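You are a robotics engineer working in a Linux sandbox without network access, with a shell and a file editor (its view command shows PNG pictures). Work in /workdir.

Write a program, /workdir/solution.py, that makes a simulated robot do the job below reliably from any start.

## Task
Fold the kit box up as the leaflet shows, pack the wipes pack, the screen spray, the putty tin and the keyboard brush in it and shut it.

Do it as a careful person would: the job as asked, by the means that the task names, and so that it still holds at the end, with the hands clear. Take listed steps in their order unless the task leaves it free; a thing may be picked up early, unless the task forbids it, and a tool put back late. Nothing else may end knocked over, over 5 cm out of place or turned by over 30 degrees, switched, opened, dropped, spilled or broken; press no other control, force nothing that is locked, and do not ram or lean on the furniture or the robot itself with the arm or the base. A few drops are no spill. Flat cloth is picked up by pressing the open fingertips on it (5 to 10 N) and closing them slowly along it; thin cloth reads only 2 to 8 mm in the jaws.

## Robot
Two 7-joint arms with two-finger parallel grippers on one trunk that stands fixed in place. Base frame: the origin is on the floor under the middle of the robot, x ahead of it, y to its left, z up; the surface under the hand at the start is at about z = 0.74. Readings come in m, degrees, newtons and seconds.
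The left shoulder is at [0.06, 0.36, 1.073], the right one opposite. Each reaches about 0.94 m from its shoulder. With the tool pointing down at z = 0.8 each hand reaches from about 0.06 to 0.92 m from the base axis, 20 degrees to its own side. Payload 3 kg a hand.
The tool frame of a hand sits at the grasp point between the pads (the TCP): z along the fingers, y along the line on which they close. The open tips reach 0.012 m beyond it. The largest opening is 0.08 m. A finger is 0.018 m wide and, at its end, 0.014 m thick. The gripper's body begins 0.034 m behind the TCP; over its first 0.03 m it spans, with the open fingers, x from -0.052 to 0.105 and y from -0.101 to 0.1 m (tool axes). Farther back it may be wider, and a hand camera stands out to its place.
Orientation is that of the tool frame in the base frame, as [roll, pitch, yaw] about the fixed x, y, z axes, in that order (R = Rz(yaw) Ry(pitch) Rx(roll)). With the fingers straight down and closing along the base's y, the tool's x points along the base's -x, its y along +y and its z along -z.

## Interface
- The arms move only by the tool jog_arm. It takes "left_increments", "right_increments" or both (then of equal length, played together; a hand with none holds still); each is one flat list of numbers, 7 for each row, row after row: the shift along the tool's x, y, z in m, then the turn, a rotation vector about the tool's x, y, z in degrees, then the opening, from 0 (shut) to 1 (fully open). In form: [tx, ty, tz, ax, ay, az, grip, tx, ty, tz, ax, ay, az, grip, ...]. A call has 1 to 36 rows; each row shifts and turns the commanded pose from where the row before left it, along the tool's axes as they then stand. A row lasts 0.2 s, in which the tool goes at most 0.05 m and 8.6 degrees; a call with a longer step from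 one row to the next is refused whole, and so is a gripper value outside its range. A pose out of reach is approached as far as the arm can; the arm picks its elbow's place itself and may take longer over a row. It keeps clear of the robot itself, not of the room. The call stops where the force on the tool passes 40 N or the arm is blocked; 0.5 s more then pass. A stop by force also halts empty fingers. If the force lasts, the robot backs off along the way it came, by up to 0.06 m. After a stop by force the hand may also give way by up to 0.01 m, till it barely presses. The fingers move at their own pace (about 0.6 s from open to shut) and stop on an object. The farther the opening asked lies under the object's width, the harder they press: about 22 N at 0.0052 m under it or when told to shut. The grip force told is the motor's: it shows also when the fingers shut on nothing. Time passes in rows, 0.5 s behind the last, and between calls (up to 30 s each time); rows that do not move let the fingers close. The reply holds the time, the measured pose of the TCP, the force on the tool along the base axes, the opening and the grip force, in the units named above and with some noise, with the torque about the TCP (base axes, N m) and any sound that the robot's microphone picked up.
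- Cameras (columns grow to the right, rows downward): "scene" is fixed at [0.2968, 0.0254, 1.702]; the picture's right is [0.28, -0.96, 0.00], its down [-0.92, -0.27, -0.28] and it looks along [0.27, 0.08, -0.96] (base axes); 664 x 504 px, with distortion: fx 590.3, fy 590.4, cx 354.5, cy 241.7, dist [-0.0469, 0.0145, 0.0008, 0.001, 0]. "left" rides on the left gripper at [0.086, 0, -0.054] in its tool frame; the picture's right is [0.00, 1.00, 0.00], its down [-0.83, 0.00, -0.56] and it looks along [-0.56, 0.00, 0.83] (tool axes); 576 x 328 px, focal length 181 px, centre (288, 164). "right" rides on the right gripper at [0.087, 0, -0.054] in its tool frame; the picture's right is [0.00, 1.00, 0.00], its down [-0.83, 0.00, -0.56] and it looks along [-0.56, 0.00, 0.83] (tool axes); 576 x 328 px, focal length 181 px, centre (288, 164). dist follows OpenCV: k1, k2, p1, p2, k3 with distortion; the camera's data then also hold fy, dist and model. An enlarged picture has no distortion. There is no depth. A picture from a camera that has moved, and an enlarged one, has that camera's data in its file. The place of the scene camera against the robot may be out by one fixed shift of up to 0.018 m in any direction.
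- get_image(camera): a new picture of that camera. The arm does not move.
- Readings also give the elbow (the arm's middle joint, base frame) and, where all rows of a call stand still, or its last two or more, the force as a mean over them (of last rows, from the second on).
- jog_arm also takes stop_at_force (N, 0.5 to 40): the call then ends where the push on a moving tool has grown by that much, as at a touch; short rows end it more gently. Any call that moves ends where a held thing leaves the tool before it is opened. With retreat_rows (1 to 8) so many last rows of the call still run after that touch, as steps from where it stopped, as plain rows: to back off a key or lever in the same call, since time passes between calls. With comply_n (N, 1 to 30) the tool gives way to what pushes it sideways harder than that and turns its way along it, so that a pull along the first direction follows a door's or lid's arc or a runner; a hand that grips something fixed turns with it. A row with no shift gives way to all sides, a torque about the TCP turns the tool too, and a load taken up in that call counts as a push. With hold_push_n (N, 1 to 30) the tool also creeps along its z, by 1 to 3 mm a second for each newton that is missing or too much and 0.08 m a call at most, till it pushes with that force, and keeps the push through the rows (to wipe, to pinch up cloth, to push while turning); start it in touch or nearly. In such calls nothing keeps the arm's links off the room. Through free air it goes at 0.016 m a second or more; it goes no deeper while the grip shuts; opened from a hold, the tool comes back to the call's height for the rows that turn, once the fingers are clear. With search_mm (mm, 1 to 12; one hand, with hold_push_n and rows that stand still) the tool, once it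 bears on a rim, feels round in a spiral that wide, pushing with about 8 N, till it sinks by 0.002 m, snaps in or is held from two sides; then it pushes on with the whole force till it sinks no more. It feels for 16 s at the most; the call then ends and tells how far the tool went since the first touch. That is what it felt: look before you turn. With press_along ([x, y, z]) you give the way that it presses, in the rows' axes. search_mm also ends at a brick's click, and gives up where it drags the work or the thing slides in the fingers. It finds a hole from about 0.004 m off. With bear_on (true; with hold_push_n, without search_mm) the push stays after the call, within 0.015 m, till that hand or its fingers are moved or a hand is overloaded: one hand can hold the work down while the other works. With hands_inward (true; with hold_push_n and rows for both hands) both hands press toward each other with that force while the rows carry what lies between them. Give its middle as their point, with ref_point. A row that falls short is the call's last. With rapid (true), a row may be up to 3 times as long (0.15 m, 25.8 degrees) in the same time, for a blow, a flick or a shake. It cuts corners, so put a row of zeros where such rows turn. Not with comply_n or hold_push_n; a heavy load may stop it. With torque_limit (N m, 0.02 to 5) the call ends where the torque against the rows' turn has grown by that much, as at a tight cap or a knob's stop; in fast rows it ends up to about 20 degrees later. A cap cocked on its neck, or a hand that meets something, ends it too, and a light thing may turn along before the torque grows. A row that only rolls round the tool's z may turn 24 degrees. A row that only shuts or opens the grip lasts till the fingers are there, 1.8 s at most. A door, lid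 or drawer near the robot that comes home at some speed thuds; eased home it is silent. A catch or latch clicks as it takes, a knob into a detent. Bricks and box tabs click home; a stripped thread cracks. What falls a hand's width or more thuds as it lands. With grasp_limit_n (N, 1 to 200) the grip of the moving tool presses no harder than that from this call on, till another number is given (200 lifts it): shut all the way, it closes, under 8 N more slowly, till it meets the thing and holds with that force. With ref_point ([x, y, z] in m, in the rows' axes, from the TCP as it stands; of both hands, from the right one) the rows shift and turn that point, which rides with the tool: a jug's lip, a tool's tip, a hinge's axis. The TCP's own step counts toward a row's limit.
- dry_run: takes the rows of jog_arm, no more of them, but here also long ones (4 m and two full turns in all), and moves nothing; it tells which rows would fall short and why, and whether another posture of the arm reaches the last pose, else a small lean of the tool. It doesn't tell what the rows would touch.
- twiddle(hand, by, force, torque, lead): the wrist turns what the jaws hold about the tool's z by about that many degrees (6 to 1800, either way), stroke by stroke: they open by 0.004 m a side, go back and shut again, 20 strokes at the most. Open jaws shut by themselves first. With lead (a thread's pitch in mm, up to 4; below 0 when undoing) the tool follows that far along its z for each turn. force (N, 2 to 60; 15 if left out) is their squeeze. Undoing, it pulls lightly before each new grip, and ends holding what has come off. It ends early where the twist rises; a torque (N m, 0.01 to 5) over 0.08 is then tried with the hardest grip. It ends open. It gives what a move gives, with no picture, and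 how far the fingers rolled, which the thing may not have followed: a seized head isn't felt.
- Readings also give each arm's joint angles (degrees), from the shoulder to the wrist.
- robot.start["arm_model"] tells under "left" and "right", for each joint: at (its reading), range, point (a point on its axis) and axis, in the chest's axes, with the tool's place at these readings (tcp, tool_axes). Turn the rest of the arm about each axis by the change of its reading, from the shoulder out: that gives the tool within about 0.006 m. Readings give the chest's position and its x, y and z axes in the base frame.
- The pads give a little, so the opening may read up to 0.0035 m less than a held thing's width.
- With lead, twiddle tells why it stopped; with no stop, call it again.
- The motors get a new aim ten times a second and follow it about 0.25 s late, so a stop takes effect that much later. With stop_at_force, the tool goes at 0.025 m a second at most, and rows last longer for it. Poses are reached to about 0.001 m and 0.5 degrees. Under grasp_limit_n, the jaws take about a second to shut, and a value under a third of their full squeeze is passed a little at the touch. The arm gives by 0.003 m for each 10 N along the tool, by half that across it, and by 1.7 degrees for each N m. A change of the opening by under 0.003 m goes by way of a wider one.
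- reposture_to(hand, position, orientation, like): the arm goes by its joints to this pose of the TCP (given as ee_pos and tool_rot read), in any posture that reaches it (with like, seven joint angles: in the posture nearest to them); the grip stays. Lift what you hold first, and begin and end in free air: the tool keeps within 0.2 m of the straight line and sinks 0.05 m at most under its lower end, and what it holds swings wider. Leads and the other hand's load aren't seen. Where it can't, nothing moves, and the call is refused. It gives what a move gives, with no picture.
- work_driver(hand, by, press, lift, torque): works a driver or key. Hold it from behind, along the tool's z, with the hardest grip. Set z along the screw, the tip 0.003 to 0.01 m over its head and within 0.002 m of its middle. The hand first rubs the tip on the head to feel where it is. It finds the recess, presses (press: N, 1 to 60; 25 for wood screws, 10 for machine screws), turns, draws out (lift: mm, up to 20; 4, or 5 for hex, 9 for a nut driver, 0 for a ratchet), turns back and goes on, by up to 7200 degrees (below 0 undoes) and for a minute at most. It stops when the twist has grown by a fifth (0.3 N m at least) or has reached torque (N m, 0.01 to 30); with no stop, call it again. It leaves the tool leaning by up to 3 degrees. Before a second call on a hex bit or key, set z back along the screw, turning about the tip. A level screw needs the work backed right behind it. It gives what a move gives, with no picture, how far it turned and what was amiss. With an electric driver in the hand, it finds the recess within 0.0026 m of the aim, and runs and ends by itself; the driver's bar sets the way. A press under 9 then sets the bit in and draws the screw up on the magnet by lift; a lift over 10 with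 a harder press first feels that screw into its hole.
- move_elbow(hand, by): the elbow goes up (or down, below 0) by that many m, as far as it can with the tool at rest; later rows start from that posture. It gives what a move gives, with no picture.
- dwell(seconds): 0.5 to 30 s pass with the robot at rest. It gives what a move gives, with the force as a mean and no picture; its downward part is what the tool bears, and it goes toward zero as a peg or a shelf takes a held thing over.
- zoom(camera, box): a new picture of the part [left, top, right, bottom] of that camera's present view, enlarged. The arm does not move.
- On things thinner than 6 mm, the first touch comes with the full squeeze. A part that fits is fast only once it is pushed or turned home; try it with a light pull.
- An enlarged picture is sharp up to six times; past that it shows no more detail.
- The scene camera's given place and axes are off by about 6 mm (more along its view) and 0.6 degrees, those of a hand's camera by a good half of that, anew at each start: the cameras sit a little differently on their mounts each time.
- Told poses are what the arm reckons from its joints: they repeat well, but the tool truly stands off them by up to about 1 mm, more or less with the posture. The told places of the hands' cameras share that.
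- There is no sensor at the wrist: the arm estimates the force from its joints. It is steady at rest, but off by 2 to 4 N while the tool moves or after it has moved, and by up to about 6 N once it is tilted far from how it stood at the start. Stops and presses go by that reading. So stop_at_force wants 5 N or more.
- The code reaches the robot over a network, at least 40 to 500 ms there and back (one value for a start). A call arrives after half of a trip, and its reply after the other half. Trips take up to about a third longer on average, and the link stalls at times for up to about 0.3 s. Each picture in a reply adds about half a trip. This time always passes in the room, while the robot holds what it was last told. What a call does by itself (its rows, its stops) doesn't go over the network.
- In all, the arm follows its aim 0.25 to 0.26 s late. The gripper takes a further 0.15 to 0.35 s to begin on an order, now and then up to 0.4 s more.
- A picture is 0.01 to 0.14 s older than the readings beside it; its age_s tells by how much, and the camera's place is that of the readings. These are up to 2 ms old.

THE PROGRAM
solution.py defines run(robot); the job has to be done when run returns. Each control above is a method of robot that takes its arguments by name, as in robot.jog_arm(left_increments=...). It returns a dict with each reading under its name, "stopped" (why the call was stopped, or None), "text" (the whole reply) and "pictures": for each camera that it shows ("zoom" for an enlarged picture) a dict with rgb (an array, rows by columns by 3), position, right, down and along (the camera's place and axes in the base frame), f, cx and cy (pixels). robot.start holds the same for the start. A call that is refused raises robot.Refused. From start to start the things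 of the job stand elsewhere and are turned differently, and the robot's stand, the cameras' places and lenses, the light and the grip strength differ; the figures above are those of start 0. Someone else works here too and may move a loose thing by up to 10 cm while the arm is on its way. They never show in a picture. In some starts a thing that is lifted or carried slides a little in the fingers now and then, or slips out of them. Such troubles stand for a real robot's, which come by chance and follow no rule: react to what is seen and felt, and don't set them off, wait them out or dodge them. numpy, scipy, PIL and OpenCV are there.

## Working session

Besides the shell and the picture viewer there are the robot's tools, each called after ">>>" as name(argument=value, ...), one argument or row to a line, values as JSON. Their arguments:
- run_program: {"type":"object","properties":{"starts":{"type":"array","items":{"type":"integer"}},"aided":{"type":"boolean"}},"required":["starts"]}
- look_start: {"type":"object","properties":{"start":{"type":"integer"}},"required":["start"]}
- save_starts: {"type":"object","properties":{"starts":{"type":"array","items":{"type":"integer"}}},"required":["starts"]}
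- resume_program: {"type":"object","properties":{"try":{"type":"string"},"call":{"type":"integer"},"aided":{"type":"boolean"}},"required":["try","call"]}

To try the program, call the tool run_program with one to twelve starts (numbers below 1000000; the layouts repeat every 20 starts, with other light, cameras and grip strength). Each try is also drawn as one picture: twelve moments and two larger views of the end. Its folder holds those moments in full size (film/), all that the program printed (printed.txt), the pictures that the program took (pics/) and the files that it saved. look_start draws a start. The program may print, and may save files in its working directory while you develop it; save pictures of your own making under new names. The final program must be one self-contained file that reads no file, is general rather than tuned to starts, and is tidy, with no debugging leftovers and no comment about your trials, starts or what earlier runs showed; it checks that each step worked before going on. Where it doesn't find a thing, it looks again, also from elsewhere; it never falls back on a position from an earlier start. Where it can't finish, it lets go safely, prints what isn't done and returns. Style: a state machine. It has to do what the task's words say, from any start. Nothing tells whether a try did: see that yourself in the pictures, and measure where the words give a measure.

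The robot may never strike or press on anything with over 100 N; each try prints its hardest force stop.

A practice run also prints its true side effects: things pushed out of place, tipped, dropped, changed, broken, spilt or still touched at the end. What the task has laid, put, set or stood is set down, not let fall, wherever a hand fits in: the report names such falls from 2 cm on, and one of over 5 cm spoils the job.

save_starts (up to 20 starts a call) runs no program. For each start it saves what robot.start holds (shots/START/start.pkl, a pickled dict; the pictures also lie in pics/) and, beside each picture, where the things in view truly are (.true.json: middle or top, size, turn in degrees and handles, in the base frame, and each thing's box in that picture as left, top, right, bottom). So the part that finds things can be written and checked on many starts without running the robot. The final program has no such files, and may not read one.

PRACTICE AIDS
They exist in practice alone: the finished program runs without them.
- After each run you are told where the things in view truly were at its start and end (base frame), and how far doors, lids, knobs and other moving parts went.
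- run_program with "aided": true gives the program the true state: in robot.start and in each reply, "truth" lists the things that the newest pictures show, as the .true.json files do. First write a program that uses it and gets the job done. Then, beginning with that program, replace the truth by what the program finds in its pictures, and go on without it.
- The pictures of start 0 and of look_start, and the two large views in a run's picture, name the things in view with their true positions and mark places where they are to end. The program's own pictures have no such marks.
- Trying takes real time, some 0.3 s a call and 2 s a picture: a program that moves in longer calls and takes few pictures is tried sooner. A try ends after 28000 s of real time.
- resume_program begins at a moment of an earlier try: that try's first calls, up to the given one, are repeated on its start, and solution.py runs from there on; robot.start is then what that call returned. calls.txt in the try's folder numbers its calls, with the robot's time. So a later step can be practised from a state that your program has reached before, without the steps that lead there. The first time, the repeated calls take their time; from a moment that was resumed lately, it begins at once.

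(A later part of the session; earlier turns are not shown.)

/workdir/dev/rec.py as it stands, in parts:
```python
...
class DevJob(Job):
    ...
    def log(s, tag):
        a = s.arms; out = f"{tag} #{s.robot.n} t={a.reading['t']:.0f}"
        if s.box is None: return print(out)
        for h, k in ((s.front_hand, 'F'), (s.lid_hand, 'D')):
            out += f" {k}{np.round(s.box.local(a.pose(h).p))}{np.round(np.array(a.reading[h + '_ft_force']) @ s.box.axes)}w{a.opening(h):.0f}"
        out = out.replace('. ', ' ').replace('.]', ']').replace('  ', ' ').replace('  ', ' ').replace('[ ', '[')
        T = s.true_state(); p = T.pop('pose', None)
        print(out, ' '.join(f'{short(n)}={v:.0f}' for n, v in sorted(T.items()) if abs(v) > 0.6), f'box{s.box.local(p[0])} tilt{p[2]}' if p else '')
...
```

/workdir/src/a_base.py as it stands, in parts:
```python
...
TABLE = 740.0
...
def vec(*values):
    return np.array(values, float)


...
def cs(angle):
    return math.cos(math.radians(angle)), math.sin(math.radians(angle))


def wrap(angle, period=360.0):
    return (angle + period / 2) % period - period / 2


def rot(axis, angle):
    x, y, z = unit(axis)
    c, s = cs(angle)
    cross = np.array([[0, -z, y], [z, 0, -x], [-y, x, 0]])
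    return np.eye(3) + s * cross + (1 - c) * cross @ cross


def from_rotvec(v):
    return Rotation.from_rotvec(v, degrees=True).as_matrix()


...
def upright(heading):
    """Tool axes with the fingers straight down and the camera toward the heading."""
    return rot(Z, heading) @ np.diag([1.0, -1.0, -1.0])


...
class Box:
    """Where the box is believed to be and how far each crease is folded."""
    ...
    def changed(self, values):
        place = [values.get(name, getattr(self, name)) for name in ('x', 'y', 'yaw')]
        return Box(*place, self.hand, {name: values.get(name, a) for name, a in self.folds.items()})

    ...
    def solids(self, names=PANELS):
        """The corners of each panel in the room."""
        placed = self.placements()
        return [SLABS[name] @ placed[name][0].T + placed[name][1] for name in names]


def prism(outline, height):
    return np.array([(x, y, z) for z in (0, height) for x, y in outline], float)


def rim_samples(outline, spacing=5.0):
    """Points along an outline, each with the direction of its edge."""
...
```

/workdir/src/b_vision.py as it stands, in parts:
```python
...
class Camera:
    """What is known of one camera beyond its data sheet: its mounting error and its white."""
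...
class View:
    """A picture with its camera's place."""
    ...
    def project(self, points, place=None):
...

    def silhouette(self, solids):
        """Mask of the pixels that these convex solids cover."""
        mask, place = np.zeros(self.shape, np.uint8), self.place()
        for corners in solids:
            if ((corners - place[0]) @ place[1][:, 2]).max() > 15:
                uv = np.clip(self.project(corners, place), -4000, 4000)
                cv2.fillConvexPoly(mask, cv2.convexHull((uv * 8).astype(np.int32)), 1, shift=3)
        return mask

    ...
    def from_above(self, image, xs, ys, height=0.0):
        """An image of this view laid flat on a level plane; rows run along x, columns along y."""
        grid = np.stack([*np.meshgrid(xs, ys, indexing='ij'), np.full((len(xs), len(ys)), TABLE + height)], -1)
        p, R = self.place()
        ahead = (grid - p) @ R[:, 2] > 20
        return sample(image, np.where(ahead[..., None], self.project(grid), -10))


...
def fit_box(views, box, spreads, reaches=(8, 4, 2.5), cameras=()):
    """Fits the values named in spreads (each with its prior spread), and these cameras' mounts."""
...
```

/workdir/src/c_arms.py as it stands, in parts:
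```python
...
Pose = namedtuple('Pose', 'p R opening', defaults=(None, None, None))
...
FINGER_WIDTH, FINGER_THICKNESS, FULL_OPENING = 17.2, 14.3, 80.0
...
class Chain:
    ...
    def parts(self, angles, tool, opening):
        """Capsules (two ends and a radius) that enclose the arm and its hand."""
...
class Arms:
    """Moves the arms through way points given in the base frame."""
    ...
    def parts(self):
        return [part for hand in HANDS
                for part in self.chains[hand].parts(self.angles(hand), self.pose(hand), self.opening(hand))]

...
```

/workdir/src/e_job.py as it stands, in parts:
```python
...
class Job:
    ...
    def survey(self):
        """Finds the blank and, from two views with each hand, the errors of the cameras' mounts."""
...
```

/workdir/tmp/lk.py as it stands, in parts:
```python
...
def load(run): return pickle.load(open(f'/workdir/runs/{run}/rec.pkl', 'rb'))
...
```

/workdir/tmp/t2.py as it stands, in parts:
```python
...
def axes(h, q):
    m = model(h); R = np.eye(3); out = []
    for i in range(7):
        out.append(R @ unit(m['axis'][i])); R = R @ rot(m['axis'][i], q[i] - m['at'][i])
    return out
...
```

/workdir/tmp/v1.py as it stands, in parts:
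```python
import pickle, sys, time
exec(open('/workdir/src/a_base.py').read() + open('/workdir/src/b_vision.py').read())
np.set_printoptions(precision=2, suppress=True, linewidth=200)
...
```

```bash
cd /workdir; cat > tmp/showmap.py <<'EOF'
import pickle, sys
M = pickle.load(open('/workdir/tmp/map.pkl', 'rb'))
LIM = dict(col=198, lim=0, q6=0, gap=17, low=10, trunk=110)
def cell(w):
    if isinstance(w, str): return 'T'
    o = ''
    for k, l in LIM.items():
        if w[k][0] < l: o += (w[k][2] + f'{w[k][0]:.0f}' if k == 'lim' else k[0] + f'{w[k][0]:.0f}')
    return o or '.'
xs, ys, yaws = (sorted({p[i] for p in M}) for i in range(3))
for st in next(iter(M.values())):
    if st == 'survey' or (sys.argv[1:] and not any(a in st for a in sys.argv[1:])): continue
    print('==', st, ys)
    for yaw in yaws:
        print(f'{yaw:3d}', ' | '.join(f'{x}: ' + ' '.join(cell(M[x, y, yaw].get(st, 'T')) for y in ys) for x in xs))
EOF
python3 tmp/showmap.py
```

```text
== fold_front_ears [-200, -140, -80, -20, 40]
 -8 400: r4-5 r4-3 . . . | 450: . . . . . | 500: . . . . . | 550: . . . . .
  2 400: r4-1 . . . . | 450: . . . . . | 500: . . . . . | 550: . . . . .
 12 400: . . . . . | 450: . . . . . | 500: . . . . . | 550: . . . . .
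 22 400: . . . . c190 | 450: . . . . . | 500: . . . . . | 550: . . . . .
== start_front_wall [-200, -140, -80, -20, 40]
 -8 400: . . . . . | 450: . . . . . | 500: . . . . . | 550: . . . . .
  2 400: . . . . . | 450: . . . . . | 500: . . . . . | 550: . . . . .
 12 400: . . . . . | 450: . . . . . | 500: . . . . . | 550: . . . . .
 22 400: . . . . . | 450: . . . . . | 500: . . . . . | 550: . . . . .
== roll_front_wall [-200, -140, -80, -20, 40]
 -8 400: . . . . . | 450: . . . . . | 500: . . . . . | 550: . . . . .
  2 400: . . . . . | 450: . . . . . | 500: . . . . . | 550: . . . . .
 12 400: . . . . . | 450: . . . . . | 500: . . . . . | 550: . . . . .
 22 400: . . . . . | 450: . . . . . | 500: . . . . . | 550: . . . . .
== lock_front_wall [-200, -140, -80, -20, 40]
 -8 400: . . . . . | 450: . . . . . | 500: . . . . . | 550: . . . . .
  2 400: . . . . . | 450: . . . . . | 500: . . . . . | 550: . . . . .
 12 400: . . . . . | 450: . . . . . | 500: . . . . . | 550: . . . . .
 22 400: . . . . . | 450: . . . . . | 500: . . . . . | 550: . . . . .
== fold_back_ears [-200, -140, -80, -20, 40]
 -8 400: . . . . c167 | 450: . . . . . | 500: . . . . . | 550: . . . . .
  2 400: . . . c189 c152 | 450: . . . . c193 | 500: . . . . . | 550: . . . . .
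 12 400: . . . c187 c145 | 450: . . . . c183 | 500: . . . . . | 550: . . . . .
 22 400: . . . c193 c147 | 450: . . . . c182 | 500: . . . . . | 550: . . . . .
== start_lid_flaps [-200, -140, -80, -20, 40]
 -8 400: r7-21 r7-22 r7-18 c170r7-24 c146r7-22 | 450: r7-11 r7-14 r7-17 r7-19 c192r7-19 | 500: r7-7 r7-11 r7-13 r7-14 r7-15 | 550: r7-6 r7-8 r7-10 r7-11 r7-11
  2 400: r7-10 r7-15 c183r7-17 c147r7-17 c116r7-18 | 450: r7-4 r7-8 r7-11 c188r7-12 c162r7-13 | 500: . r7-4 r7-8 r7-9 r7-9 | 550: . r7-1 r7-5 r7-6 r7-6
 12 400: l7-16 c190l7-16 c163l7-16 c134l7-14 c101r7-11 | 450: l7-8 l7-8 l7-4 c168r7-7 c140r7-8 | 500: l7-2 l7-0 r7-1 r7-4 c184r7-5 | 550: . . . r7-1 r7-2
 22 400: l7-29 c157l7-30 c122l7-30 c97l7-892l-68t47 c70l7-13t89 | 450: l7-22 c195l7-22 c165l7-22 c145l7-20 c128l7-17 | 500: l7-14 l7-15 l7-14 c188l7-11 c163l7-2 | 550: l7-8 l7-7 l7-6 l7-2 r4-113l-68
== crease_lid_flaps [-200, -140, -80, -20, 40]
 -8 400: . . c182 c166 c163 | 450: . . . . . | 500: . . . . . | 550: . . . . .
  2 400: . c183 c150 c124 c106 | 450: . . c186 c164 c155 | 500: . . . . . | 550: . . . . .
 12 400: c185 c154 c125l4-0 c96l4-3 c72l4-4t81 | 450: . . c165 c138 c118 | 500: . . . c173 c157 | 550: . . . . .
 22 400: c158 c115l4-2 c78l4-9t96 c48l7-754l-20t-184 c62l6-32t35 | 450: c191 c154 c126l4-0 c110l4-4 c88l4-3t102 | 500: . c195 c173 c153 c136 | 550: . . . c191 c171r4-84l6
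== raise_back_wall [-200, -140, -80, -20, 40]
 -8 400: l2-26 l2-24 l2-21 l2-18 l2-14 | 450: l2-29 l2-27 l2-24 l2-21 l2-18 | 500: l2-27 l2-26 l2-26 l2-23 l2-20 | 550: l2-27 l2-26 l2-24 l2-21 l2-18
  2 400: l7-19l-9 l7-12l-7 l7-3l-1 l6-2 c197l2-12 | 450: l7-2851l-57t-286 l6 l6-10 l2-20 l2-17 | 500: l2-28 l2-27l10 l2-26 l2-23 l2-21 | 550: l4-31 l2-27 l2-28 l2-26 l2-24
 12 400: l7-47l7 c166l7-40l-1 c144l7-34l-7 c138l7-25l-9 c141l7-15l-7 | 450: l7-37l-4 l7-29l-8 c192l7-22l-9 c185l7-11l-6 c188l4 | 500: c53l4-7722l-406t-233 l7-18l-9 l7-8l-5 l6 l2-19 | 550: l4-99l-59 l1-614l-106 . l2-25 l2-23
 22 400: c170l7-86 c127l7-72 c92l7-61t102 c74l2-14l-9t89 l7-179 | 450: l7-69 c167l7-58 c138l7-48l9 c124l7-40l-3 l7-99l-9 | 500: l7-55 l7-47l7 c185l7-38l-3 c173l7-29l-9 c175l7-17l-8 | 550: l4-101l-66 l7-39l-3 l7-28l-9 l7-18l-9 r4-87l-2
== shut_lid [-200, -140, -80, -20, 40]
 -8 400: l2-6 l2-11 c178l2-14 c148l2-19 c121l2-27 | 450: l2-3 l2-8 l2-10 c195l2-11 c168l2-11 | 500: . . l2-5 l2-5 l2-5 | 550: . . . . .
  2 400: c171l2-6 c148l2-14 c136l2-24 c112l2-31 c91l2-56l-36t95 | 450: l7-2682 c197l2-9 c183l2-15 c160l2-16 c139l2-22 | 500: l2-1 l2-5 l2-10 l2-12 c188l2-12 | 550: . . l2-5 l2-7 l2-8
 12 400: c132l5-5 c90l2-21t95 c71l2-46l-23t82 c74l2-95l-77t73 c64l2-82l-80t58 | 450: c170l5-3 c135l2-10 c117l2-19 c117l2-33 c102l2-31 | 500: l4-7470 c182l2-5 c167l2-12 c166l2-17 c152l2-16 | 550: l4-53 c60l1-514l-57t-513 l2-6 l2-10 l2-12
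 22 400: c129t101 c67l2-17t62 c52l2-109l-76t16 c54l4-127t36 c48l7-120l1t21 | 450: c158 c102l2-8t105 c66l2-32t70 c58l2-72l-77t65 c65l2-91l-82t71 | 500: c193 c144l5-4 c110l2-13 c97l2-27 c105l2-37l8 | 550: l4-136l-68 c188l5-1 c159l2-6 c147l2-12 c153r4-87l-22
```

```bash
cd /workdir; ls runs | tail -32 | tr '\n' ' '; echo; cat dev/e34.py | cut -c1-200 | head -60; cat tmp/lk.py
```

```text
059_start10 059_start12 059_start6 060_start4 061_start0 061_start1 061_start12 062_start1 062_start10 062_start12 062_start6 063_start10 063_start12 063_start5 063_start6 064_start12 065_start12 065_start5 065_start6 066_start1 066_start12 066_start5 066_start6 067_start1 068_start1 069_start1 070_start1 071_start1 072_start1 073_start1 074_start1 075_start1 

def run(robot):
    b = resumed(robot)
    b.zoom_at(b.P(0, 40, 80), 0.1); b.box()
    def V(C, B, s, xb, lam, beta=21.7):
        c, sn = cs(C + B); u = np.array([0, c, sn]); y, z = pt(C, B, s, 1.5 - 80 * cs(beta)[1])
        return at(b, (xb, y, z), rot(u, beta) @ Rx(-lam) @ TRV(1), (-8.6, -40, 12), 80)
    b.go(left=[V(90, 15, 100, -118, 60), V(90, 30, 100, -118, 60)], step=0.02, settle=1); clog(b, 'B30')
    b.go(left=[V(90, 30, 100, -95, 60)], step=0.01, settle=1); clog(b, 'x95')
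    b.go(left=[V(90, 30, 100, -70, 60)], step=0.01, settle=1); clog(b, 'x75')
    if b.now['kit box left lid wing']['now'] < 85: return
    for B in (45, 55, 65):
        b.go(left=[V(90, B, 100, -70, 90 - B)], step=0.01, settle=1, stop_at_force=12); clog(b, f'B{B}')
    def f(y, z, lam): return at(b, (0, y, z), Rx(-lam) @ TRV(1), TOE, 80)
    on = lambda C, B, s, lam: f(*pt(C, B, s), lam)
    b.go(left=[V(90, 65, 100, -85, 25, 12), V(90, 65, 100, -85, 25, 0)], step=0.01, settle=1); clog(b, 'level')
    b.go(left=[V(90, B, 100, -85, 15, 0) for B in (70, 75, 80, 85)], step=0.005, settle=1); clog(b, '85')
    b.go(left=[V(90, 90, 100, -85, 15, 0)], step=0.005, settle=1); clog(b, '90')
    b.go(left=[shift(b, 'left', (0, 0, 10))], step=0.004, settle=1); clog(b, 'up10')
    b.go(left=[shift(b, 'left', (0, 30, 100))], step=0.02, settle=1); clog(b, 'up')
    b.go(right=[shift(b, 'right', (0, -3, 8)), shift(b, 'right', (0, -60, 80))], step=0.02)
    b.take(robot.dwell(seconds=30)); b.zoom_at(b.P(0, 0, 40), 0.12); clog(b, '30s')
"""lk.py RUN look_index [redo]: draws the stored looks"""
import pickle, sys, time, glob
exec(''.join(open(f).read() for f in sorted(glob.glob('/workdir/src/*.py'))))
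np.set_printoptions(precision=1, suppress=True, linewidth=200)
def draw(view, box, k=2, matches=True, crop=True):
    im = cv2.resize(np.clip(view.rgb[..., ::-1] * (0.6 + 0.4 * view.free[..., None]), 0, 255).astype('u1'), None, fx=k, fy=k, interpolation=cv2.INTER_CUBIC)
    for c in box.solids():
        uv = (view.project(c) + 0.5) * k - 0.5
        cv2.polylines(im, [cv2.convexHull(np.int32(np.clip(uv, -4000, 4000) * 8))], True, (255, 255, 0), 1, cv2.LINE_AA, 3)
    return im
def mkbox(b): return Box(b['x'], b['y'], b['yaw'], b['hand'], b['folds'])
def views_of(L):
    out = []
    for name, geo, raw, free, T in L['seen']:
        cam = Camera(1, 1); vars(cam).update(L['cams'][name])
        v = View.__new__(View); vars(v).update(geo); v.camera = cam; v.raw = raw.astype(np.float32); v.shape = raw.shape[:2]; v.free = free.astype(np.float32); v.balance(); v.name = name; out.append(v)
    return out
def truth_of(L):
    T = {}
    for x in L['seen']: T.update(x[4] or {})
    return T
def load(run): return pickle.load(open(f'/workdir/runs/{run}/rec.pkl', 'rb'))
if __name__ == '__main__':
    R = load(sys.argv[1]); L = [l for l in R['looks'] if l['n'] == int(sys.argv[2])][0]
    k = float(sys.argv[3]) if len(sys.argv) > 3 else 1.7
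    cv2.imwrite('/workdir/tmp/a.png', np.vstack([draw(v, mkbox(L['after']), k) for v in views_of(L)]))
```

```bash
cd /workdir; python3 - <<'EOF'
p='/workdir/src/b_vision.py'; t=open(p).read()
t=t.replace('''    def silhouette(self, solids):''','''    def ground(self, uv, height):
        """The point at this height over the table that a pixel shows, and the pixels per mm there."""
        p, R = self.place()
        ray = R @ vec(*(uv - self.centre) / self.focal, 1)
        depth = (TABLE + height - p[2]) / min(ray[2], -0.05)
        return p + depth * ray, self.focal[0] / max(depth, 10)

    def silhouette(self, solids):''')
open(p,'w').write(t)
EOF
cat > src/d_things.py <<'EOF'


# --------------------------------------------------------------------- the table and the things

Table = namedtuple('Table', 'near right left')
Kind = namedtuple('Kind', 'hue hue_range saturation size body trim slot')
Spot = namedtuple('Spot', 'p R')
Sighting = namedtuple('Sighting', 'spot miss scale')
COMPASS = np.array([cs(a) for a in range(0, 360, 10)])


def rounded(length, width, height, radius, x=0.0, y=0.0):
    """A block with rounded upright edges, standing on (x, y)."""
    return prism([(x + radius * c + np.sign(c) * (length / 2 - radius), y + radius * s + np.sign(s) * (width / 2 - radius))
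                  for c, s in map(cs, range(15, 360, 30))], height)


# In packing order. Each has its length along x; body is its coloured part and trim the rest.
THINGS = {
    'keyboard brush': Kind(5, 11, 0.42, (60, 32, 18), rounded(60, 18, 18, 3, y=-7), rounded(54, 12, 14, 1, y=10), (38, -29)),
    'putty tin': Kind(47, 7, 0.62, (44, 44, 21), rounded(44, 44, 21, 22), None, (45, 30)),
    'screen spray': Kind(212, 10, 0.33, (83, 30, 20), rounded(62, 30, 20, 7, x=-10.5), rounded(19, 16, 17, 1, x=32), (-27, 37)),
    'wipes pack': Kind(115, 28, 0.24, (70, 46, 20), rounded(70, 46, 20, 4), None, (-33, -22)),
}


def find_table(views, box, cell=4.0):
    """The upright rectangle round the box that holds the most white and the least else."""
    xs, ys = np.arange(120, box.x + 130, cell), np.arange(box.y - 600, box.y + 600, cell)
    white = 0
    for view in views:
        high, low = view.rgb.max(2), view.rgb.min(2)
        plain = (low > 0.8 * high) & (low > 0.35 * np.percentile(low, 95))
        seen = view.free * (1 - cv2.dilate(view.silhouette(box.solids()), np.ones((5, 5), np.uint8)))
        white = white + view.from_above(np.float32(np.where(plain, 1, -1) * seen), xs, ys)
    sums = (np.clip(white, -1, 1) - 0.05)[::-1].cumsum(0)[::-1].cumsum(1)
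    half = len(ys) // 2
    i = (sums[:, half:].max(1) - sums[:, :half].min(1)).argmax()
    return Table(xs[i] - cell / 2, ys[sums[i, :half].argmin()] + cell / 2, ys[half + sums[i, half:].argmax()] + cell / 2)


def patch(view, kind, height, wanted):
    """The hull of the largest patch of a thing's colour at a wanted place, with that place."""
    hue, saturation, value = np.moveaxis(cv2.cvtColor(view.rgb, cv2.COLOR_RGB2HSV), 2, 0)
    mask = np.uint8((abs(wrap(hue - kind.hue)) < kind.hue_range) & (saturation > kind.saturation) & (value > 25))
    mask = cv2.morphologyEx(mask, cv2.MORPH_OPEN, np.ones((2, 2), np.uint8), anchor=(0, 0)) & mask
    count, labels, _, centres = cv2.connectedComponentsWithStats(cv2.dilate(mask, np.ones((9, 9), np.uint8)))
    sizes = np.bincount(labels[mask > 0], minlength=count)
    for label in np.argsort(-sizes)[:6]:
        point, scale = view.ground(centres[label], height)
        if sizes[label] > max(20, 120 * scale ** 2) and wanted(point):
            return cv2.convexHull(np.argwhere((labels == label) & (mask > 0))[:, ::-1].astype(np.int32))[:, 0], point
    return None, None


def fit_thing(view, kind, hull, guess, sigma):
    """Shifts and turns a thing, each way about as far as sigma allows, till its outline is the hull."""
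    reach, place = (hull @ COMPASS.T).max(0) + 0.5, view.place()
    scale = view.focal[0] / max((guess.p - place[0]) @ place[1][:, 2], 30)

    def spot(change):
        return Spot(guess.p + guess.R @ (sigma * change)[:3], guess.R @ from_rotvec((sigma * change)[3:]))

    def misses(change):
        p, R = spot(change)
        return ((view.project(p + kind.body @ R.T, place) @ COMPASS.T).max(0) - reach) / scale

    change = least_squares(lambda c: np.r_[misses(c), c], np.zeros(6), loss='soft_l1', diff_step=1e-3, max_nfev=30).x
    return Sighting(spot(change), float(np.sqrt(np.mean(misses(change) ** 2))), scale)


def with_trim(view, kind, spot):
    """Of the two ways round that a thing's body can lie, the one in which its trim shows."""
    if kind.trim is None:
        return spot
    middle = kind.body.mean(0) * (1, 1, 0)
    other = Spot(spot.p + 2 * spot.R @ middle, spot.R @ rot(Z, 180))
    grey = np.log(view.rgb.sum(2) + 30)
    edges = np.hypot(*np.gradient(grey))
    size = max(3, int(3 * view.ground(view.project(spot.p), spot.p[2] - TABLE)[1]) | 1)
    body = cv2.dilate(view.silhouette([spot.p + kind.body @ spot.R.T]), np.ones((size, size), np.uint8))

    def busy(candidate):
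        trim = cv2.dilate(view.silhouette([candidate.p + kind.trim @ candidate.R.T]), np.ones((size, size), np.uint8))
        return (edges * (trim > body)).sum() / ((trim > body).sum() + 10)

    return max((spot, other), key=busy)


def sight(view, name, wanted, floor=0.0):
    """Where a thing lies flat, floor mm over the table, if the view shows it at a wanted place."""
    kind = THINGS[name]
    hull, point = patch(view, kind, floor + kind.size[2] / 2, wanted)
    if hull is None:
        return None
    guesses = [Spot(point - R @ kind.body.mean(0), R) for R in (rot(Z, a) for a in (0, 60, 120))]
    best = min((fit_thing(view, kind, hull, guess, vec(30, 30, 0, 0, 0, 60)) for guess in guesses), key=lambda s: s.miss)
    return best._replace(spot=with_trim(view, kind, best.spot))


def footprint(name, spot):
    """Points on the outline of a thing where it lies."""
    length, width, _ = THINGS[name].size
    outline = rounded(length, width, 0, 22 if length == width else 4)[:12, :2]
    return spot.p + np.r_[rim_samples(outline, 8.0)[0], prism(outline, 0)[:12]] @ spot.R.T
EOF
cat > tmp/ti.py <<'EOF'
import glob, pickle, sys, time
exec(''.join(open(f).read() for f in sorted(glob.glob('/workdir/src/*.py'))))
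np.set_printoptions(precision=1, suppress=True, linewidth=200)
class R: pass
for st in (0, 5, 3):
    d = pickle.load(open(f'/workdir/runs/057_start{st}/survey.pkl', 'rb')); r = R(); r.start = pickle.load(open(f'/workdir/shots/{st}/start.pkl', 'rb')); arms = Arms(r)
    cams = {'scene': Camera(10, 0.6), 'left': Camera(2.5, 0.3), 'right': Camera(2.5, 0.3)}; views = []
    for x in d['shots']:
        arms.reading = x['last']; views.append(View(x['pic'], cams[x['tag'].split()[0]], arms.parts()))
    b = d['truth']['kit box']; box = Box(b['centre'][0] * 1000, b['centre'][1] * 1000, b['yaw'])
    fit = fit_box(views[1:5], box, {'x': 30, 'y': 30, 'yaw': 5}, (12, 6, 3, 2.5), [cams['left'], cams['right']]); box = fit.box
    fit_box(views[:1], box, {}, (25, 12, 6, 3), [cams['scene']])
    T = find_table(views[:5], box); print(st, T, 'box err', box.x - b['centre'][0] * 1000, box.y - b['centre'][1] * 1000, cams['scene'].mount)
    for n in THINGS:
        o = n[:12]
        for v, x in zip(views, d['shots']):
            t0 = time.time(); s = sight(v, n, lambda p: p[0] > T.near and T.right < p[1] < T.left)
            if s:
                tr = {**d['truth'], **{t['name']: t for t in x['truth'] or []}}[n]
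                e = s.spot.p[:2] - np.array(tr['centre'][:2]) * 1000; h = math.degrees(math.atan2(s.spot.R[1, 0], s.spot.R[0, 0]))
                o += f" |{x['tag'][0]}{s.scale:.1f} m{s.miss:.1f} {e[0]:.0f},{e[1]:.0f},{wrap(h - tr['yaw']):.0f}"
        print(o)
EOF
python3 tmp/ti.py
```

```text
0 Table(near=np.float64(346.0), right=np.float64(-239.80863994396373), left=np.float64(360.1913600560363)) box err 0.5156803084404373 -0.8086399439637688 [-6.  18.1  3.3  1.1 -0.1 -0.1]
keyboard bru |s0.6 m1.7 2,-1,1 |r0.7 m2.0 3,-0,3 |l0.5 m2.7 5,-6,-1 |r0.4 m3.0 2,-3,-0 |l2.3 m1.5 1,-3,1 |r2.3 m10.9 29,3,3 |r2.3 m9.3 25,9,7
putty tin |s0.6 m3.4 4,2,-63 |l0.4 m7.1 6,-6,-109 |r0.8 m2.9 2,1,-31 |l0.5 m5.4 7,-0,-74 |r0.5 m4.1 4,1,-71 |r2.3 m8.5 20,-5,-74 |r2.3 m6.4 8,0,-9
screen spray |s0.6 m3.0 2,2,89 |l0.6 m6.3 0,-0,81 |r0.5 m5.9 -12,-12,-78 |l0.4 m9.3 -9,-11,-98 |l2.4 m11.3 17,9,110
wipes pack |s0.6 m2.9 1,1,179 |l0.5 m10.0 1,1,-163 |r0.6 m3.8 2,3,173 |r0.4 m7.5 0,-1,74 |l2.4 m24.3 33,24,44 |l2.4 m7.5 9,-1,174 |r2.3 m25.2 58,6,100
5 Table(near=np.float64(294.0), right=np.float64(-289.9279158089872), left=np.float64(310.0720841910128)) box err -0.8748160754019523 1.0720841910128307 [-3.  -8.  15.6 -0.1  0.7  0.2]
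keyboard bru |s0.5 m2.0 0,2,-0 |l0.5 m4.6 1,-1,-14 |r0.5 m2.2 1,2,-1 |l0.4 m10.2 27,-9,-28 |r0.4 m3.8 1,1,-2 |r2.4 m11.0 26,3,-2 |r2.0 m1.0 -2,2,-2
putty tin |s0.5 m3.4 1,1,98 |r0.6 m3.4 0,1,88 |l0.5 m6.0 3,-3,148 |r0.5 m4.6 3,-2,-175 |r2.4 m7.1 6,1,87
screen spray |s0.5 m3.7 2,1,90 |l0.9 m8.7 -6,-12,118 |r0.4 m8.9 9,7,81 |l0.5 m5.9 3,-1,75 |r0.5 m6.4 3,0,81 |l2.5 m5.0 4,1,101 |l2.4 m12.4 22,-13,38
wipes pack |s0.5 m2.7 0,1,1 |l0.7 m4.0 -1,-0,4 |r0.4 m26.6 -12,53,-47 |l0.5 m7.7 -0,-3,14 |r0.5 m5.0 4,1,-2 |l2.5 m28.3 45,23,51 |l2.4 m6.9 12,-0,-10
3 Table(near=np.float64(246.0), right=np.float64(-291.1395813220021), left=np.float64(308.8604186779979)) box err 2.0450986088999343 -0.13958132200207451 [-16.6   6.5  -8.5   0.5   0.6  -0. ]
keyboard bru |s0.6 m1.5 7,2,0 |l0.3 m2.5 9,-2,7 |l0.5 m3.3 9,-1,6 |r0.5 m2.5 8,-0,-3 |r2.5 m4.2 10,2,13 |r1.8 m1.0 4,1,2
putty tin |s0.7 m4.4 5,-4,-51 |l0.3 m5.6 7,-12,-100 |l0.6 m29.3 4,40,19 |r0.6 m2.3 5,-2,31 |r2.4 m5.1 7,0,-27
screen spray |s0.6 m2.9 -17,-1,-92 |l0.5 m6.8 4,-1,83 |r0.5 m5.4 3,6,102 |l0.5 m10.6 -11,-4,-96 |r0.5 m9.4 4,4,100 |l2.4 m12.7 30,2,85 |l2.4 m18.0 23,-3,-74
wipes pack |s0.6 m2.7 3,3,3 |l0.5 m17.3 8,-1,12 |r0.6 m3.0 2,3,-6 |l0.5 m11.9 0,-8,-145 |r0.5 m4.4 4,2,8 |l2.3 m13.3 27,12,32 |l2.3 m7.2 10,-1,-15
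```

```bash
cd /workdir; cat >> tmp/ti.py <<'EOF'
    if st == 5:
        tiles = []
        for n in THINGS:
            row = []
            for v in views:
                w = lambda p: p[0] > T.near and T.right < p[1] < T.left
                s = sight(v, n, w)
                if s and len(row) < 7:
                    k = THINGS[n]; hull, _ = patch(v, k, 10, w); c = hull.mean(0); z = 2.0 / s.scale
                    M = np.array([[z, 0, 100 - z * c[0]], [0, z, 100 - z * c[1]]]); im = cv2.warpAffine(np.uint8(np.clip(v.rgb * 1.2, 0, 255)), M, (200, 200), flags=cv2.INTER_NEAREST)
                    for pts, col in ((hull, (255, 0, 255)), (v.project(s.spot.p + k.body @ s.spot.R.T), (0, 255, 255))):
                        cv2.polylines(im, [cv2.convexHull(np.int32((pts @ M[:, :2].T + M[:, 2]) * 8))], True, col, 1, cv2.LINE_AA, 3)
                    row.append(im)
            tiles.append(np.hstack(row + [np.zeros((200, 200, 3), 'u1')] * (7 - len(row))))
        cv2.imwrite('/workdir/tmp/a.png', np.vstack(tiles)[..., ::-1])
EOF
python3 tmp/ti.py >/dev/null
```

```text
(no output)
```

View /workdir/tmp/a.png

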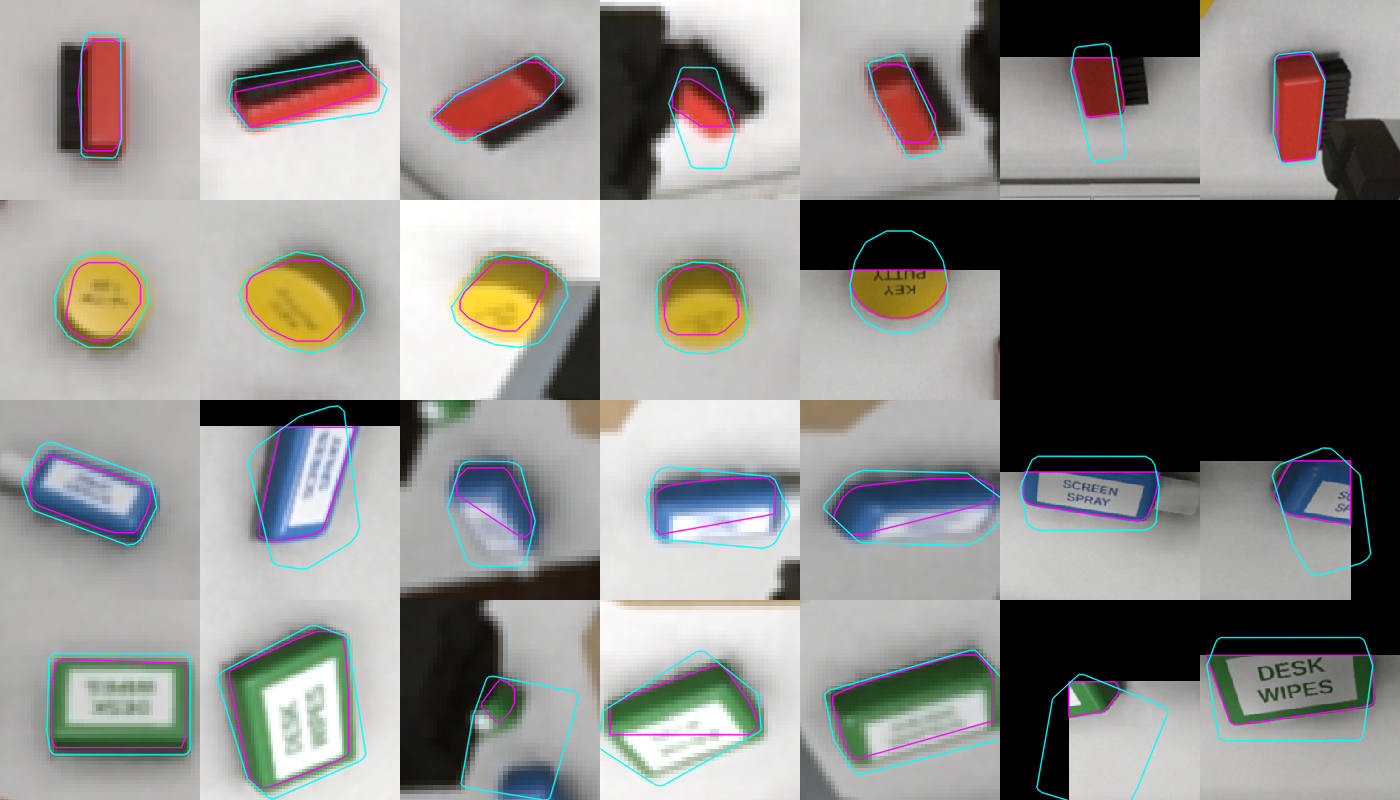

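```bash
cd /workdir; cat > src/d_things.py <<'EOF'


# --------------------------------------------------------------------- the table and the things

Table = namedtuple('Table', 'near right left')
Kind = namedtuple('Kind', 'hue hue_range saturation size body trim slot')
Spot = namedtuple('Spot', 'p R')
Sighting = namedtuple('Sighting', 'spot miss scale')
Grasp = namedtuple('Grasp', 'hand pose shift')
COMPASS = np.array([cs(a) for a in range(0, 360, 10)])


def rounded(length, width, height, radius, bevel=0.0, x=0.0, y=0.0):
    """The corners of a block with rounded upright edges and bevelled level ones, standing on (x, y)."""
    return np.array([(x + (radius - inset) * c + np.sign(c) * (length / 2 - radius),
                      y + (radius - inset) * s + np.sign(s) * (width / 2 - radius), z)
                     for z, inset in ((0, bevel), (bevel, 0), (height - bevel, 0), (height, bevel))
                     for c, s in map(cs, np.arange(11.25, 360, 22.5))])


# In packing order. Each has its length along x; body is its coloured part and trim the rest.
THINGS = {
    'keyboard brush': Kind(5, 11, 0.45, (60, 32, 18), rounded(60, 18, 18, 3, 2, y=-7),
                           rounded(54, 12, 14, 1, y=10), (38, -29)),
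    'putty tin': Kind(47, 7, 0.62, (44, 44, 21), rounded(44, 44, 21, 22, 1), None, (45, 30)),
    'screen spray': Kind(212, 10, 0.4, (83, 30, 20), rounded(62, 30, 20, 7, 4, x=-10.5),
                         rounded(19, 16, 17, 1, x=32), (-27, 37)),
    'wipes pack': Kind(115, 28, 0.3, (70, 46, 20), rounded(70, 46, 20, 4, 3), None, (-33, -22)),
}


def find_table(views, box, cell=4.0):
    """The rectangle round the box that holds the most white and the least else."""
    xs, ys = np.arange(120, box.x + 130, cell), np.arange(box.y - 600, box.y + 600, cell)
    white = 0
    for view in views:
        high, low = view.rgb.max(2), view.rgb.min(2)
        plain = (low > 0.8 * high) & (low > 0.35 * np.percentile(low, 95))
        seen = view.free * (1 - cv2.dilate(view.silhouette(box.solids()), np.ones((5, 5), np.uint8)))
        white = white + view.from_above(np.float32(np.where(plain, 1, -1) * seen), xs, ys)
    sums = (np.clip(white, -1, 1) - 0.05)[::-1].cumsum(0)[::-1].cumsum(1)
    half = len(ys) // 2
    i = (sums[:, half:].max(1) - sums[:, :half].min(1)).argmax()
    right, left = sums[i, :half].argmin(), half + sums[i, half:].argmax()
    return Table(xs[i] - cell / 2, ys[right] + cell / 2, ys[left] + cell / 2)


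def patch(view, kind, height, wanted):
    """The hull of the largest patch of a thing's colour at a wanted place, and that place."""
    hue, saturation, value = np.moveaxis(cv2.cvtColor(view.rgb, cv2.COLOR_RGB2HSV), 2, 0)
    tinged = (abs(wrap(hue - kind.hue)) < kind.hue_range) & (saturation > 0.6 * kind.saturation) & (value > 20)
    count, labels, _, centres = cv2.connectedComponentsWithStats(cv2.dilate(np.uint8(tinged), np.ones((5, 5), np.uint8)))
    sizes = np.bincount(labels[tinged & (saturation > kind.saturation)], minlength=count)
    for label in np.argsort(-sizes)[:6]:
        point, scale = view.ground(centres[label], height)
        if sizes[label] > max(15, 80 * scale ** 2) and wanted(point):
            return cv2.convexHull(np.int32(np.argwhere(tinged & (labels == label))[:, ::-1]))[:, 0], point
    return None, None


def fit_thing(view, kind, hull, guess, sigma):
    """Shifts and turns a thing, each way about as far as sigma allows, till its outline is the hull."""
    reach, place = (hull @ COMPASS.T).max(0) + 0.5, view.place()
    scale = view.focal[0] / max((guess.p - place[0]) @ place[1][:, 2], 30)

    def spot(change):
        return Spot(guess.p + guess.R @ (sigma * change)[:3], guess.R @ from_rotvec((sigma * change)[3:]))

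    def misses(change):
        p, R = spot(change)
        return ((view.project(p + kind.body @ R.T, place) @ COMPASS.T).max(0) - reach) / scale

    change = least_squares(lambda c: np.r_[misses(c), c], np.zeros(6), loss='soft_l1', max_nfev=30).x
    return Sighting(spot(change), float(np.sqrt(np.mean(misses(change) ** 2))), scale)


def with_trim(view, kind, sighting):
    """Of the two ways round that a thing's body can lie, the one in which its trim shows."""
    spot, margin = sighting.spot, np.ones((int(3 * sighting.scale) // 2 * 2 + 3,) * 2, np.uint8)
    other = Spot(spot.p + spot.R @ (kind.body.mean(0) * (2, 2, 0)), spot.R @ rot(Z, 180))
    edges = np.hypot(*np.gradient(np.log(view.rgb.sum(2) + 30)))

    def region(place, corners):
        return cv2.dilate(view.silhouette([place.p + corners @ place.R.T]), margin)

    def busy(place):
        shown = region(place, kind.trim) > region(spot, kind.body)
        return edges[shown].sum() / (shown.sum() + 10)

    return sighting._replace(spot=max((spot, other), key=busy))


def sight(view, name, wanted, floor=0.0):
    """Where a thing lies flat, floor mm over the table, if the view shows it at a wanted place."""
    kind = THINGS[name]
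    hull, point = patch(view, kind, floor + kind.size[2] / 2, wanted)
    if hull is None:
        return None
    guesses = [Spot(point - R @ kind.body.mean(0), R) for R in (rot(Z, a) for a in (0, 60, 120))]
    best = min((fit_thing(view, kind, hull, guess, vec(30, 30, 0, 0, 0, 60)) for guess in guesses), key=lambda s: s.miss)
    return best if kind.trim is None else with_trim(view, kind, best)


def bulk(name, spot):
    """The corners of a whole thing where it lies."""
    length, width, height = THINGS[name].size
    return spot.p + rounded(length, width, height, width / 2 if length == width else 3) @ spot.R.T


class Relief:
    """How high the solids on the table reach, seen from above, and what comes close to them."""

    CELL, MARGINS = 2.0, (0, 2, 4, 6, 9)

    def __init__(self, solids):
        heights = np.zeros((600, 800), np.float32)
        for corners in solids:
            for share in np.linspace(0, 1, 6):
                top = np.interp(share, (0, 1), (corners[:, 2].min(), corners[:, 2].max()))
                self.draw(heights, corners, top, top - np.ptp(corners[:, 2]) / 5)
        discs = (cv2.getStructuringElement(cv2.MORPH_ELLIPSE, (2 * r + 1,) * 2) for r in self.MARGINS)
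        self.widened = [cv2.dilate(heights, disc) for disc in discs]

    def cells(self, points):
        return np.int32(np.round(points[..., 1::-1] / self.CELL)) + (400, 0)

    def draw(self, heights, corners, top, level):
        """Raises to top the cells under that part of a solid which lies over a level."""
        high, low = corners[corners[:, 2] >= level], corners[corners[:, 2] < level]
        shares = (high[:, None, 2] - level) / (high[:, None, 2] - low[:, 2])
        cuts = (high[:, None] + shares[..., None] * (low - high[:, None])).reshape(-1, 3)
        mask = np.zeros(heights.shape, np.uint8)
        cv2.fillConvexPoly(mask, cv2.convexHull(self.cells(np.r_[high, cuts])), 1)
        np.maximum(heights, mask * np.float32(top - TABLE), out=heights)

    def crowding(self, points):
        """0 for points that are well clear; the closer they come, the more."""
        column, row = np.clip(self.cells(points), 0, (799, 599)).T
        return sum(weight * np.clip((heights[row, column] + TABLE - points[:, 2]).max() / 4, 0, 1)
                   for weight, heights in zip((60, 20, 8, 3, 1), self.widened))


def underside(opening):
    """Points on the fingers and on the lower faces of the hand, in tool axes."""
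    fingers = [(x, s * (opening / 2 + out), z) for x in (-9, 0, 9) for s in (1, -1)
               for out, z in ((0, 12), (7, 12), (FINGER_THICKNESS, 12), (FINGER_THICKNESS + 4, 0))]
    body = [(x, y, -34) for x in (-28, 28) for y in range(-100, 101, 20)]
    camera = [(x, y, -38) for x in (50, 75, 105) for y in (-20, 0, 20)] + [(-57, y, -43) for y in (-15, 15)]
    return np.array(fingers, float), np.array(body + camera, float)


def choose_grasp(name, spot, hands, relief):
    """The grasp of a thing that keeps best clear of its neighbours and of the leaflet behind them.

    The open jaws may stand off the thing's middle; they then come to it while they close.
    """
    length, width, _ = THINGS[name].size
    heading = math.degrees(math.atan2(spot.R[1, 0], spot.R[0, 0]))
    options = []
    for rank, hand in enumerate(hands):
        side = 1 if hand == 'left' else -1
        for turn in range(-120, 50, 15) if length == width else [wrap(side * heading + 42, 180) - 42]:
            R = upright(180 + side * turn)
            for opening in (width + 7, width + 14, min(width + 28, 78), 78):
                fingers, body = underside(opening)
                room = (opening - width) / 2 - 3.5
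                for shift in (0, -room, room):
                    p = spot.p + (GRIP_HEIGHT + 12) * Z + shift * R[:, 1]
                    beyond = (p + body @ R.T)[:, 0].max() - spot.p[0]
                    cost = (2 * relief.crowding(p + fingers @ R.T) + relief.crowding(p + body @ R.T) / 2
                            + max(0, beyond - 80) / 2 + 6 / (room - abs(shift) + 1) + abs(shift) / 20
                            + 8 * rank + abs(turn + 15) / 50)
                    options.append((cost, Grasp(hand, Pose(p, R, opening), -shift * R[:, 1])))
    return min(options, key=lambda option: option[0])[1]


GRIP_HEIGHT = 7.0


def choose_place(box, table, solids, shoulders, supported, wishes):
    """A place for the box with the supported points on the table, clear of the solids, and near its wishes.

    Each wish is a point of the box, a hand, and the least and most distance from that hand's shoulder.
    """
    x, y, yaw = np.meshgrid(np.arange(table.near + 60, 620, 6), np.arange(table.right, table.left, 8),
                            np.radians(np.arange(-14, 15, 2)))
    c, s = np.cos(yaw), np.sin(yaw)

    def room(px, py):
        return x + c * px - s * py * box.hand, y + s * px + c * py * box.hand

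    def over(amount):
        return np.maximum(amount, 0)

    cost = 0.02 * np.hypot(x - box.x, y - box.y) + 0.3 * (np.degrees(yaw) * box.hand - wishes.yaw) ** 2
    for point in supported:
        px, py = room(*point)
        cost += 3 * over(np.maximum.reduce([table.near - px, table.right - py, py - table.left]) + 6)
    for point, hand, least, most in wishes.reaches:
        distance = np.hypot(*(np.array(room(*point)).T - shoulders[hand][:2]).T)
        cost += 0.01 * (over(least - distance) ** 2 + over(distance - most) ** 2)
    for corners in solids:
        gap = np.inf
        for px, py in corners[:16:2, :2]:
            u, v = c * (px - x) + s * (py - y), (c * (py - y) - s * (px - x)) * box.hand
            for far, front, back in ((118, -118, 350), (145, 170, 300)):
                gap = np.minimum(gap, np.maximum.reduce([u - far, front - v, v - back]))
        cost += 3 * over(8 - gap) + 0.2 * over(50 - gap)
    cost += 3 * over(x - wishes.farthest)
    best = np.unravel_index(cost.argmin(), cost.shape)
    return box.changed({'x': x[best], 'y': y[best], 'yaw': math.degrees(yaw[best])})


Wishes = namedtuple('Wishes', 'yaw farthest reaches')
EOF
python3 tmp/ti.py | cut -c1-200
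```

```text
0 Table(near=np.float64(346.0), right=np.float64(-239.80863994396373), left=np.float64(360.1913600560363)) box err 0.5156803084404373 -0.8086399439637688 [-6.  18.1  3.3  1.1 -0.1 -0.1]
keyboard bru |s0.6 m1.6 2,-1,1 |r0.7 m0.8 1,-0,-0 |l0.5 m1.8 6,-4,4 |r0.4 m1.1 1,-1,-1 |l2.3 m1.1 1,-3,3 |r2.3 m9.3 28,3,3 |r2.3 m7.6 23,8,4
putty tin |s0.6 m0.4 3,0,56 |l0.4 m1.4 4,-1,-9 |r0.8 m0.5 3,1,48 |l0.5 m0.9 5,-1,-11 |r0.5 m0.7 4,1,-69 |r2.3 m7.1 17,-2,-1 |r2.3 m5.8 8,1,-46
screen spray |s0.6 m0.4 1,0,90 |l0.6 m2.2 -1,1,90 |r0.5 m2.4 1,2,91 |l0.4 m4.4 3,1,89 |l2.4 m9.1 15,10,111
wipes pack |s0.6 m0.6 1,0,180 |l0.5 m6.5 0,1,-175 |r0.6 m0.6 1,2,179 |r0.4 m1.2 0,1,-179 |l2.4 m22.5 32,24,-136 |l2.4 m6.4 8,-1,174 |r2.3 m23.7 58,1,86
5 Table(near=np.float64(294.0), right=np.float64(-289.9279158089872), left=np.float64(310.0720841910128)) box err -0.8748160754019523 1.0720841910128307 [-3.  -8.  15.6 -0.1  0.7  0.2]
keyboard bru |s0.5 m1.4 -2,1,1 |l0.5 m1.4 -0,-1,-6 |r0.5 m1.6 0,2,-3 |l0.4 m7.0 26,-7,-24 |r0.4 m1.9 1,1,-0 |r2.4 m9.7 25,5,2 |r2.0 m0.9 -2,2,-2
putty tin |s0.5 m0.4 -0,-0,-152 |r0.6 m0.8 0,-0,-156 |l0.5 m1.8 0,-3,75 |r0.5 m0.8 1,-0,-160 |r2.4 m6.6 5,1,-138
screen spray |s0.5 m0.4 0,-0,91 |l0.9 m6.8 -2,-32,-76 |r0.4 m3.5 3,2,89 |l0.5 m1.2 1,-0,90 |r0.5 m2.1 1,1,90 |l2.5 m3.2 3,1,101 |l2.5 m9.5 20,-15,37
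wipes pack |s0.5 m0.6 -0,-0,-0 |l0.7 m0.7 -1,0,1 |r0.4 m22.1 3,43,-48 |l0.5 m1.1 1,-1,1 |r0.5 m1.3 1,1,1 |l2.5 m26.5 44,25,-128 |l2.4 m5.3 12,0,-9
3 Table(near=np.float64(246.0), right=np.float64(-291.1395813220021), left=np.float64(308.8604186779979)) box err 2.0450986088999343 -0.13958132200207451 [-16.6   6.5  -8.5   0.5   0.6  -0. ]
keyboard bru |s0.6 m1.2 6,1,2 |l0.3 m1.3 10,-6,-6 |l0.5 m1.1 9,-2,-6 |r0.5 m1.4 7,1,2 |r2.5 m3.3 10,2,12 |r1.8 m0.8 4,2,4
putty tin |s0.7 m0.6 5,0,-87 |l0.3 m22.1 9,-12,-59 |l0.6 m24.7 4,37,-86 |r0.6 m0.9 5,-1,-28 |r2.4 m4.7 7,0,-65
screen spray |s0.6 m0.5 -18,-3,-90 |l0.6 m2.9 2,2,91 |r0.5 m1.4 2,3,89 |l0.5 m4.9 -17,-3,-90 |r0.5 m4.5 2,2,93 |l2.3 m10.5 28,5,91 |l2.4 m15.6 21,-5,-74
wipes pack |s0.6 m0.4 3,2,1 |l0.5 m9.4 5,2,-171 |r0.6 m0.4 3,3,0 |l0.5 m7.6 -3,-5,28 |r0.5 m0.6 3,3,-179 |l2.3 m11.5 24,12,32 |l2.4 m5.9 10,-1,-15
```

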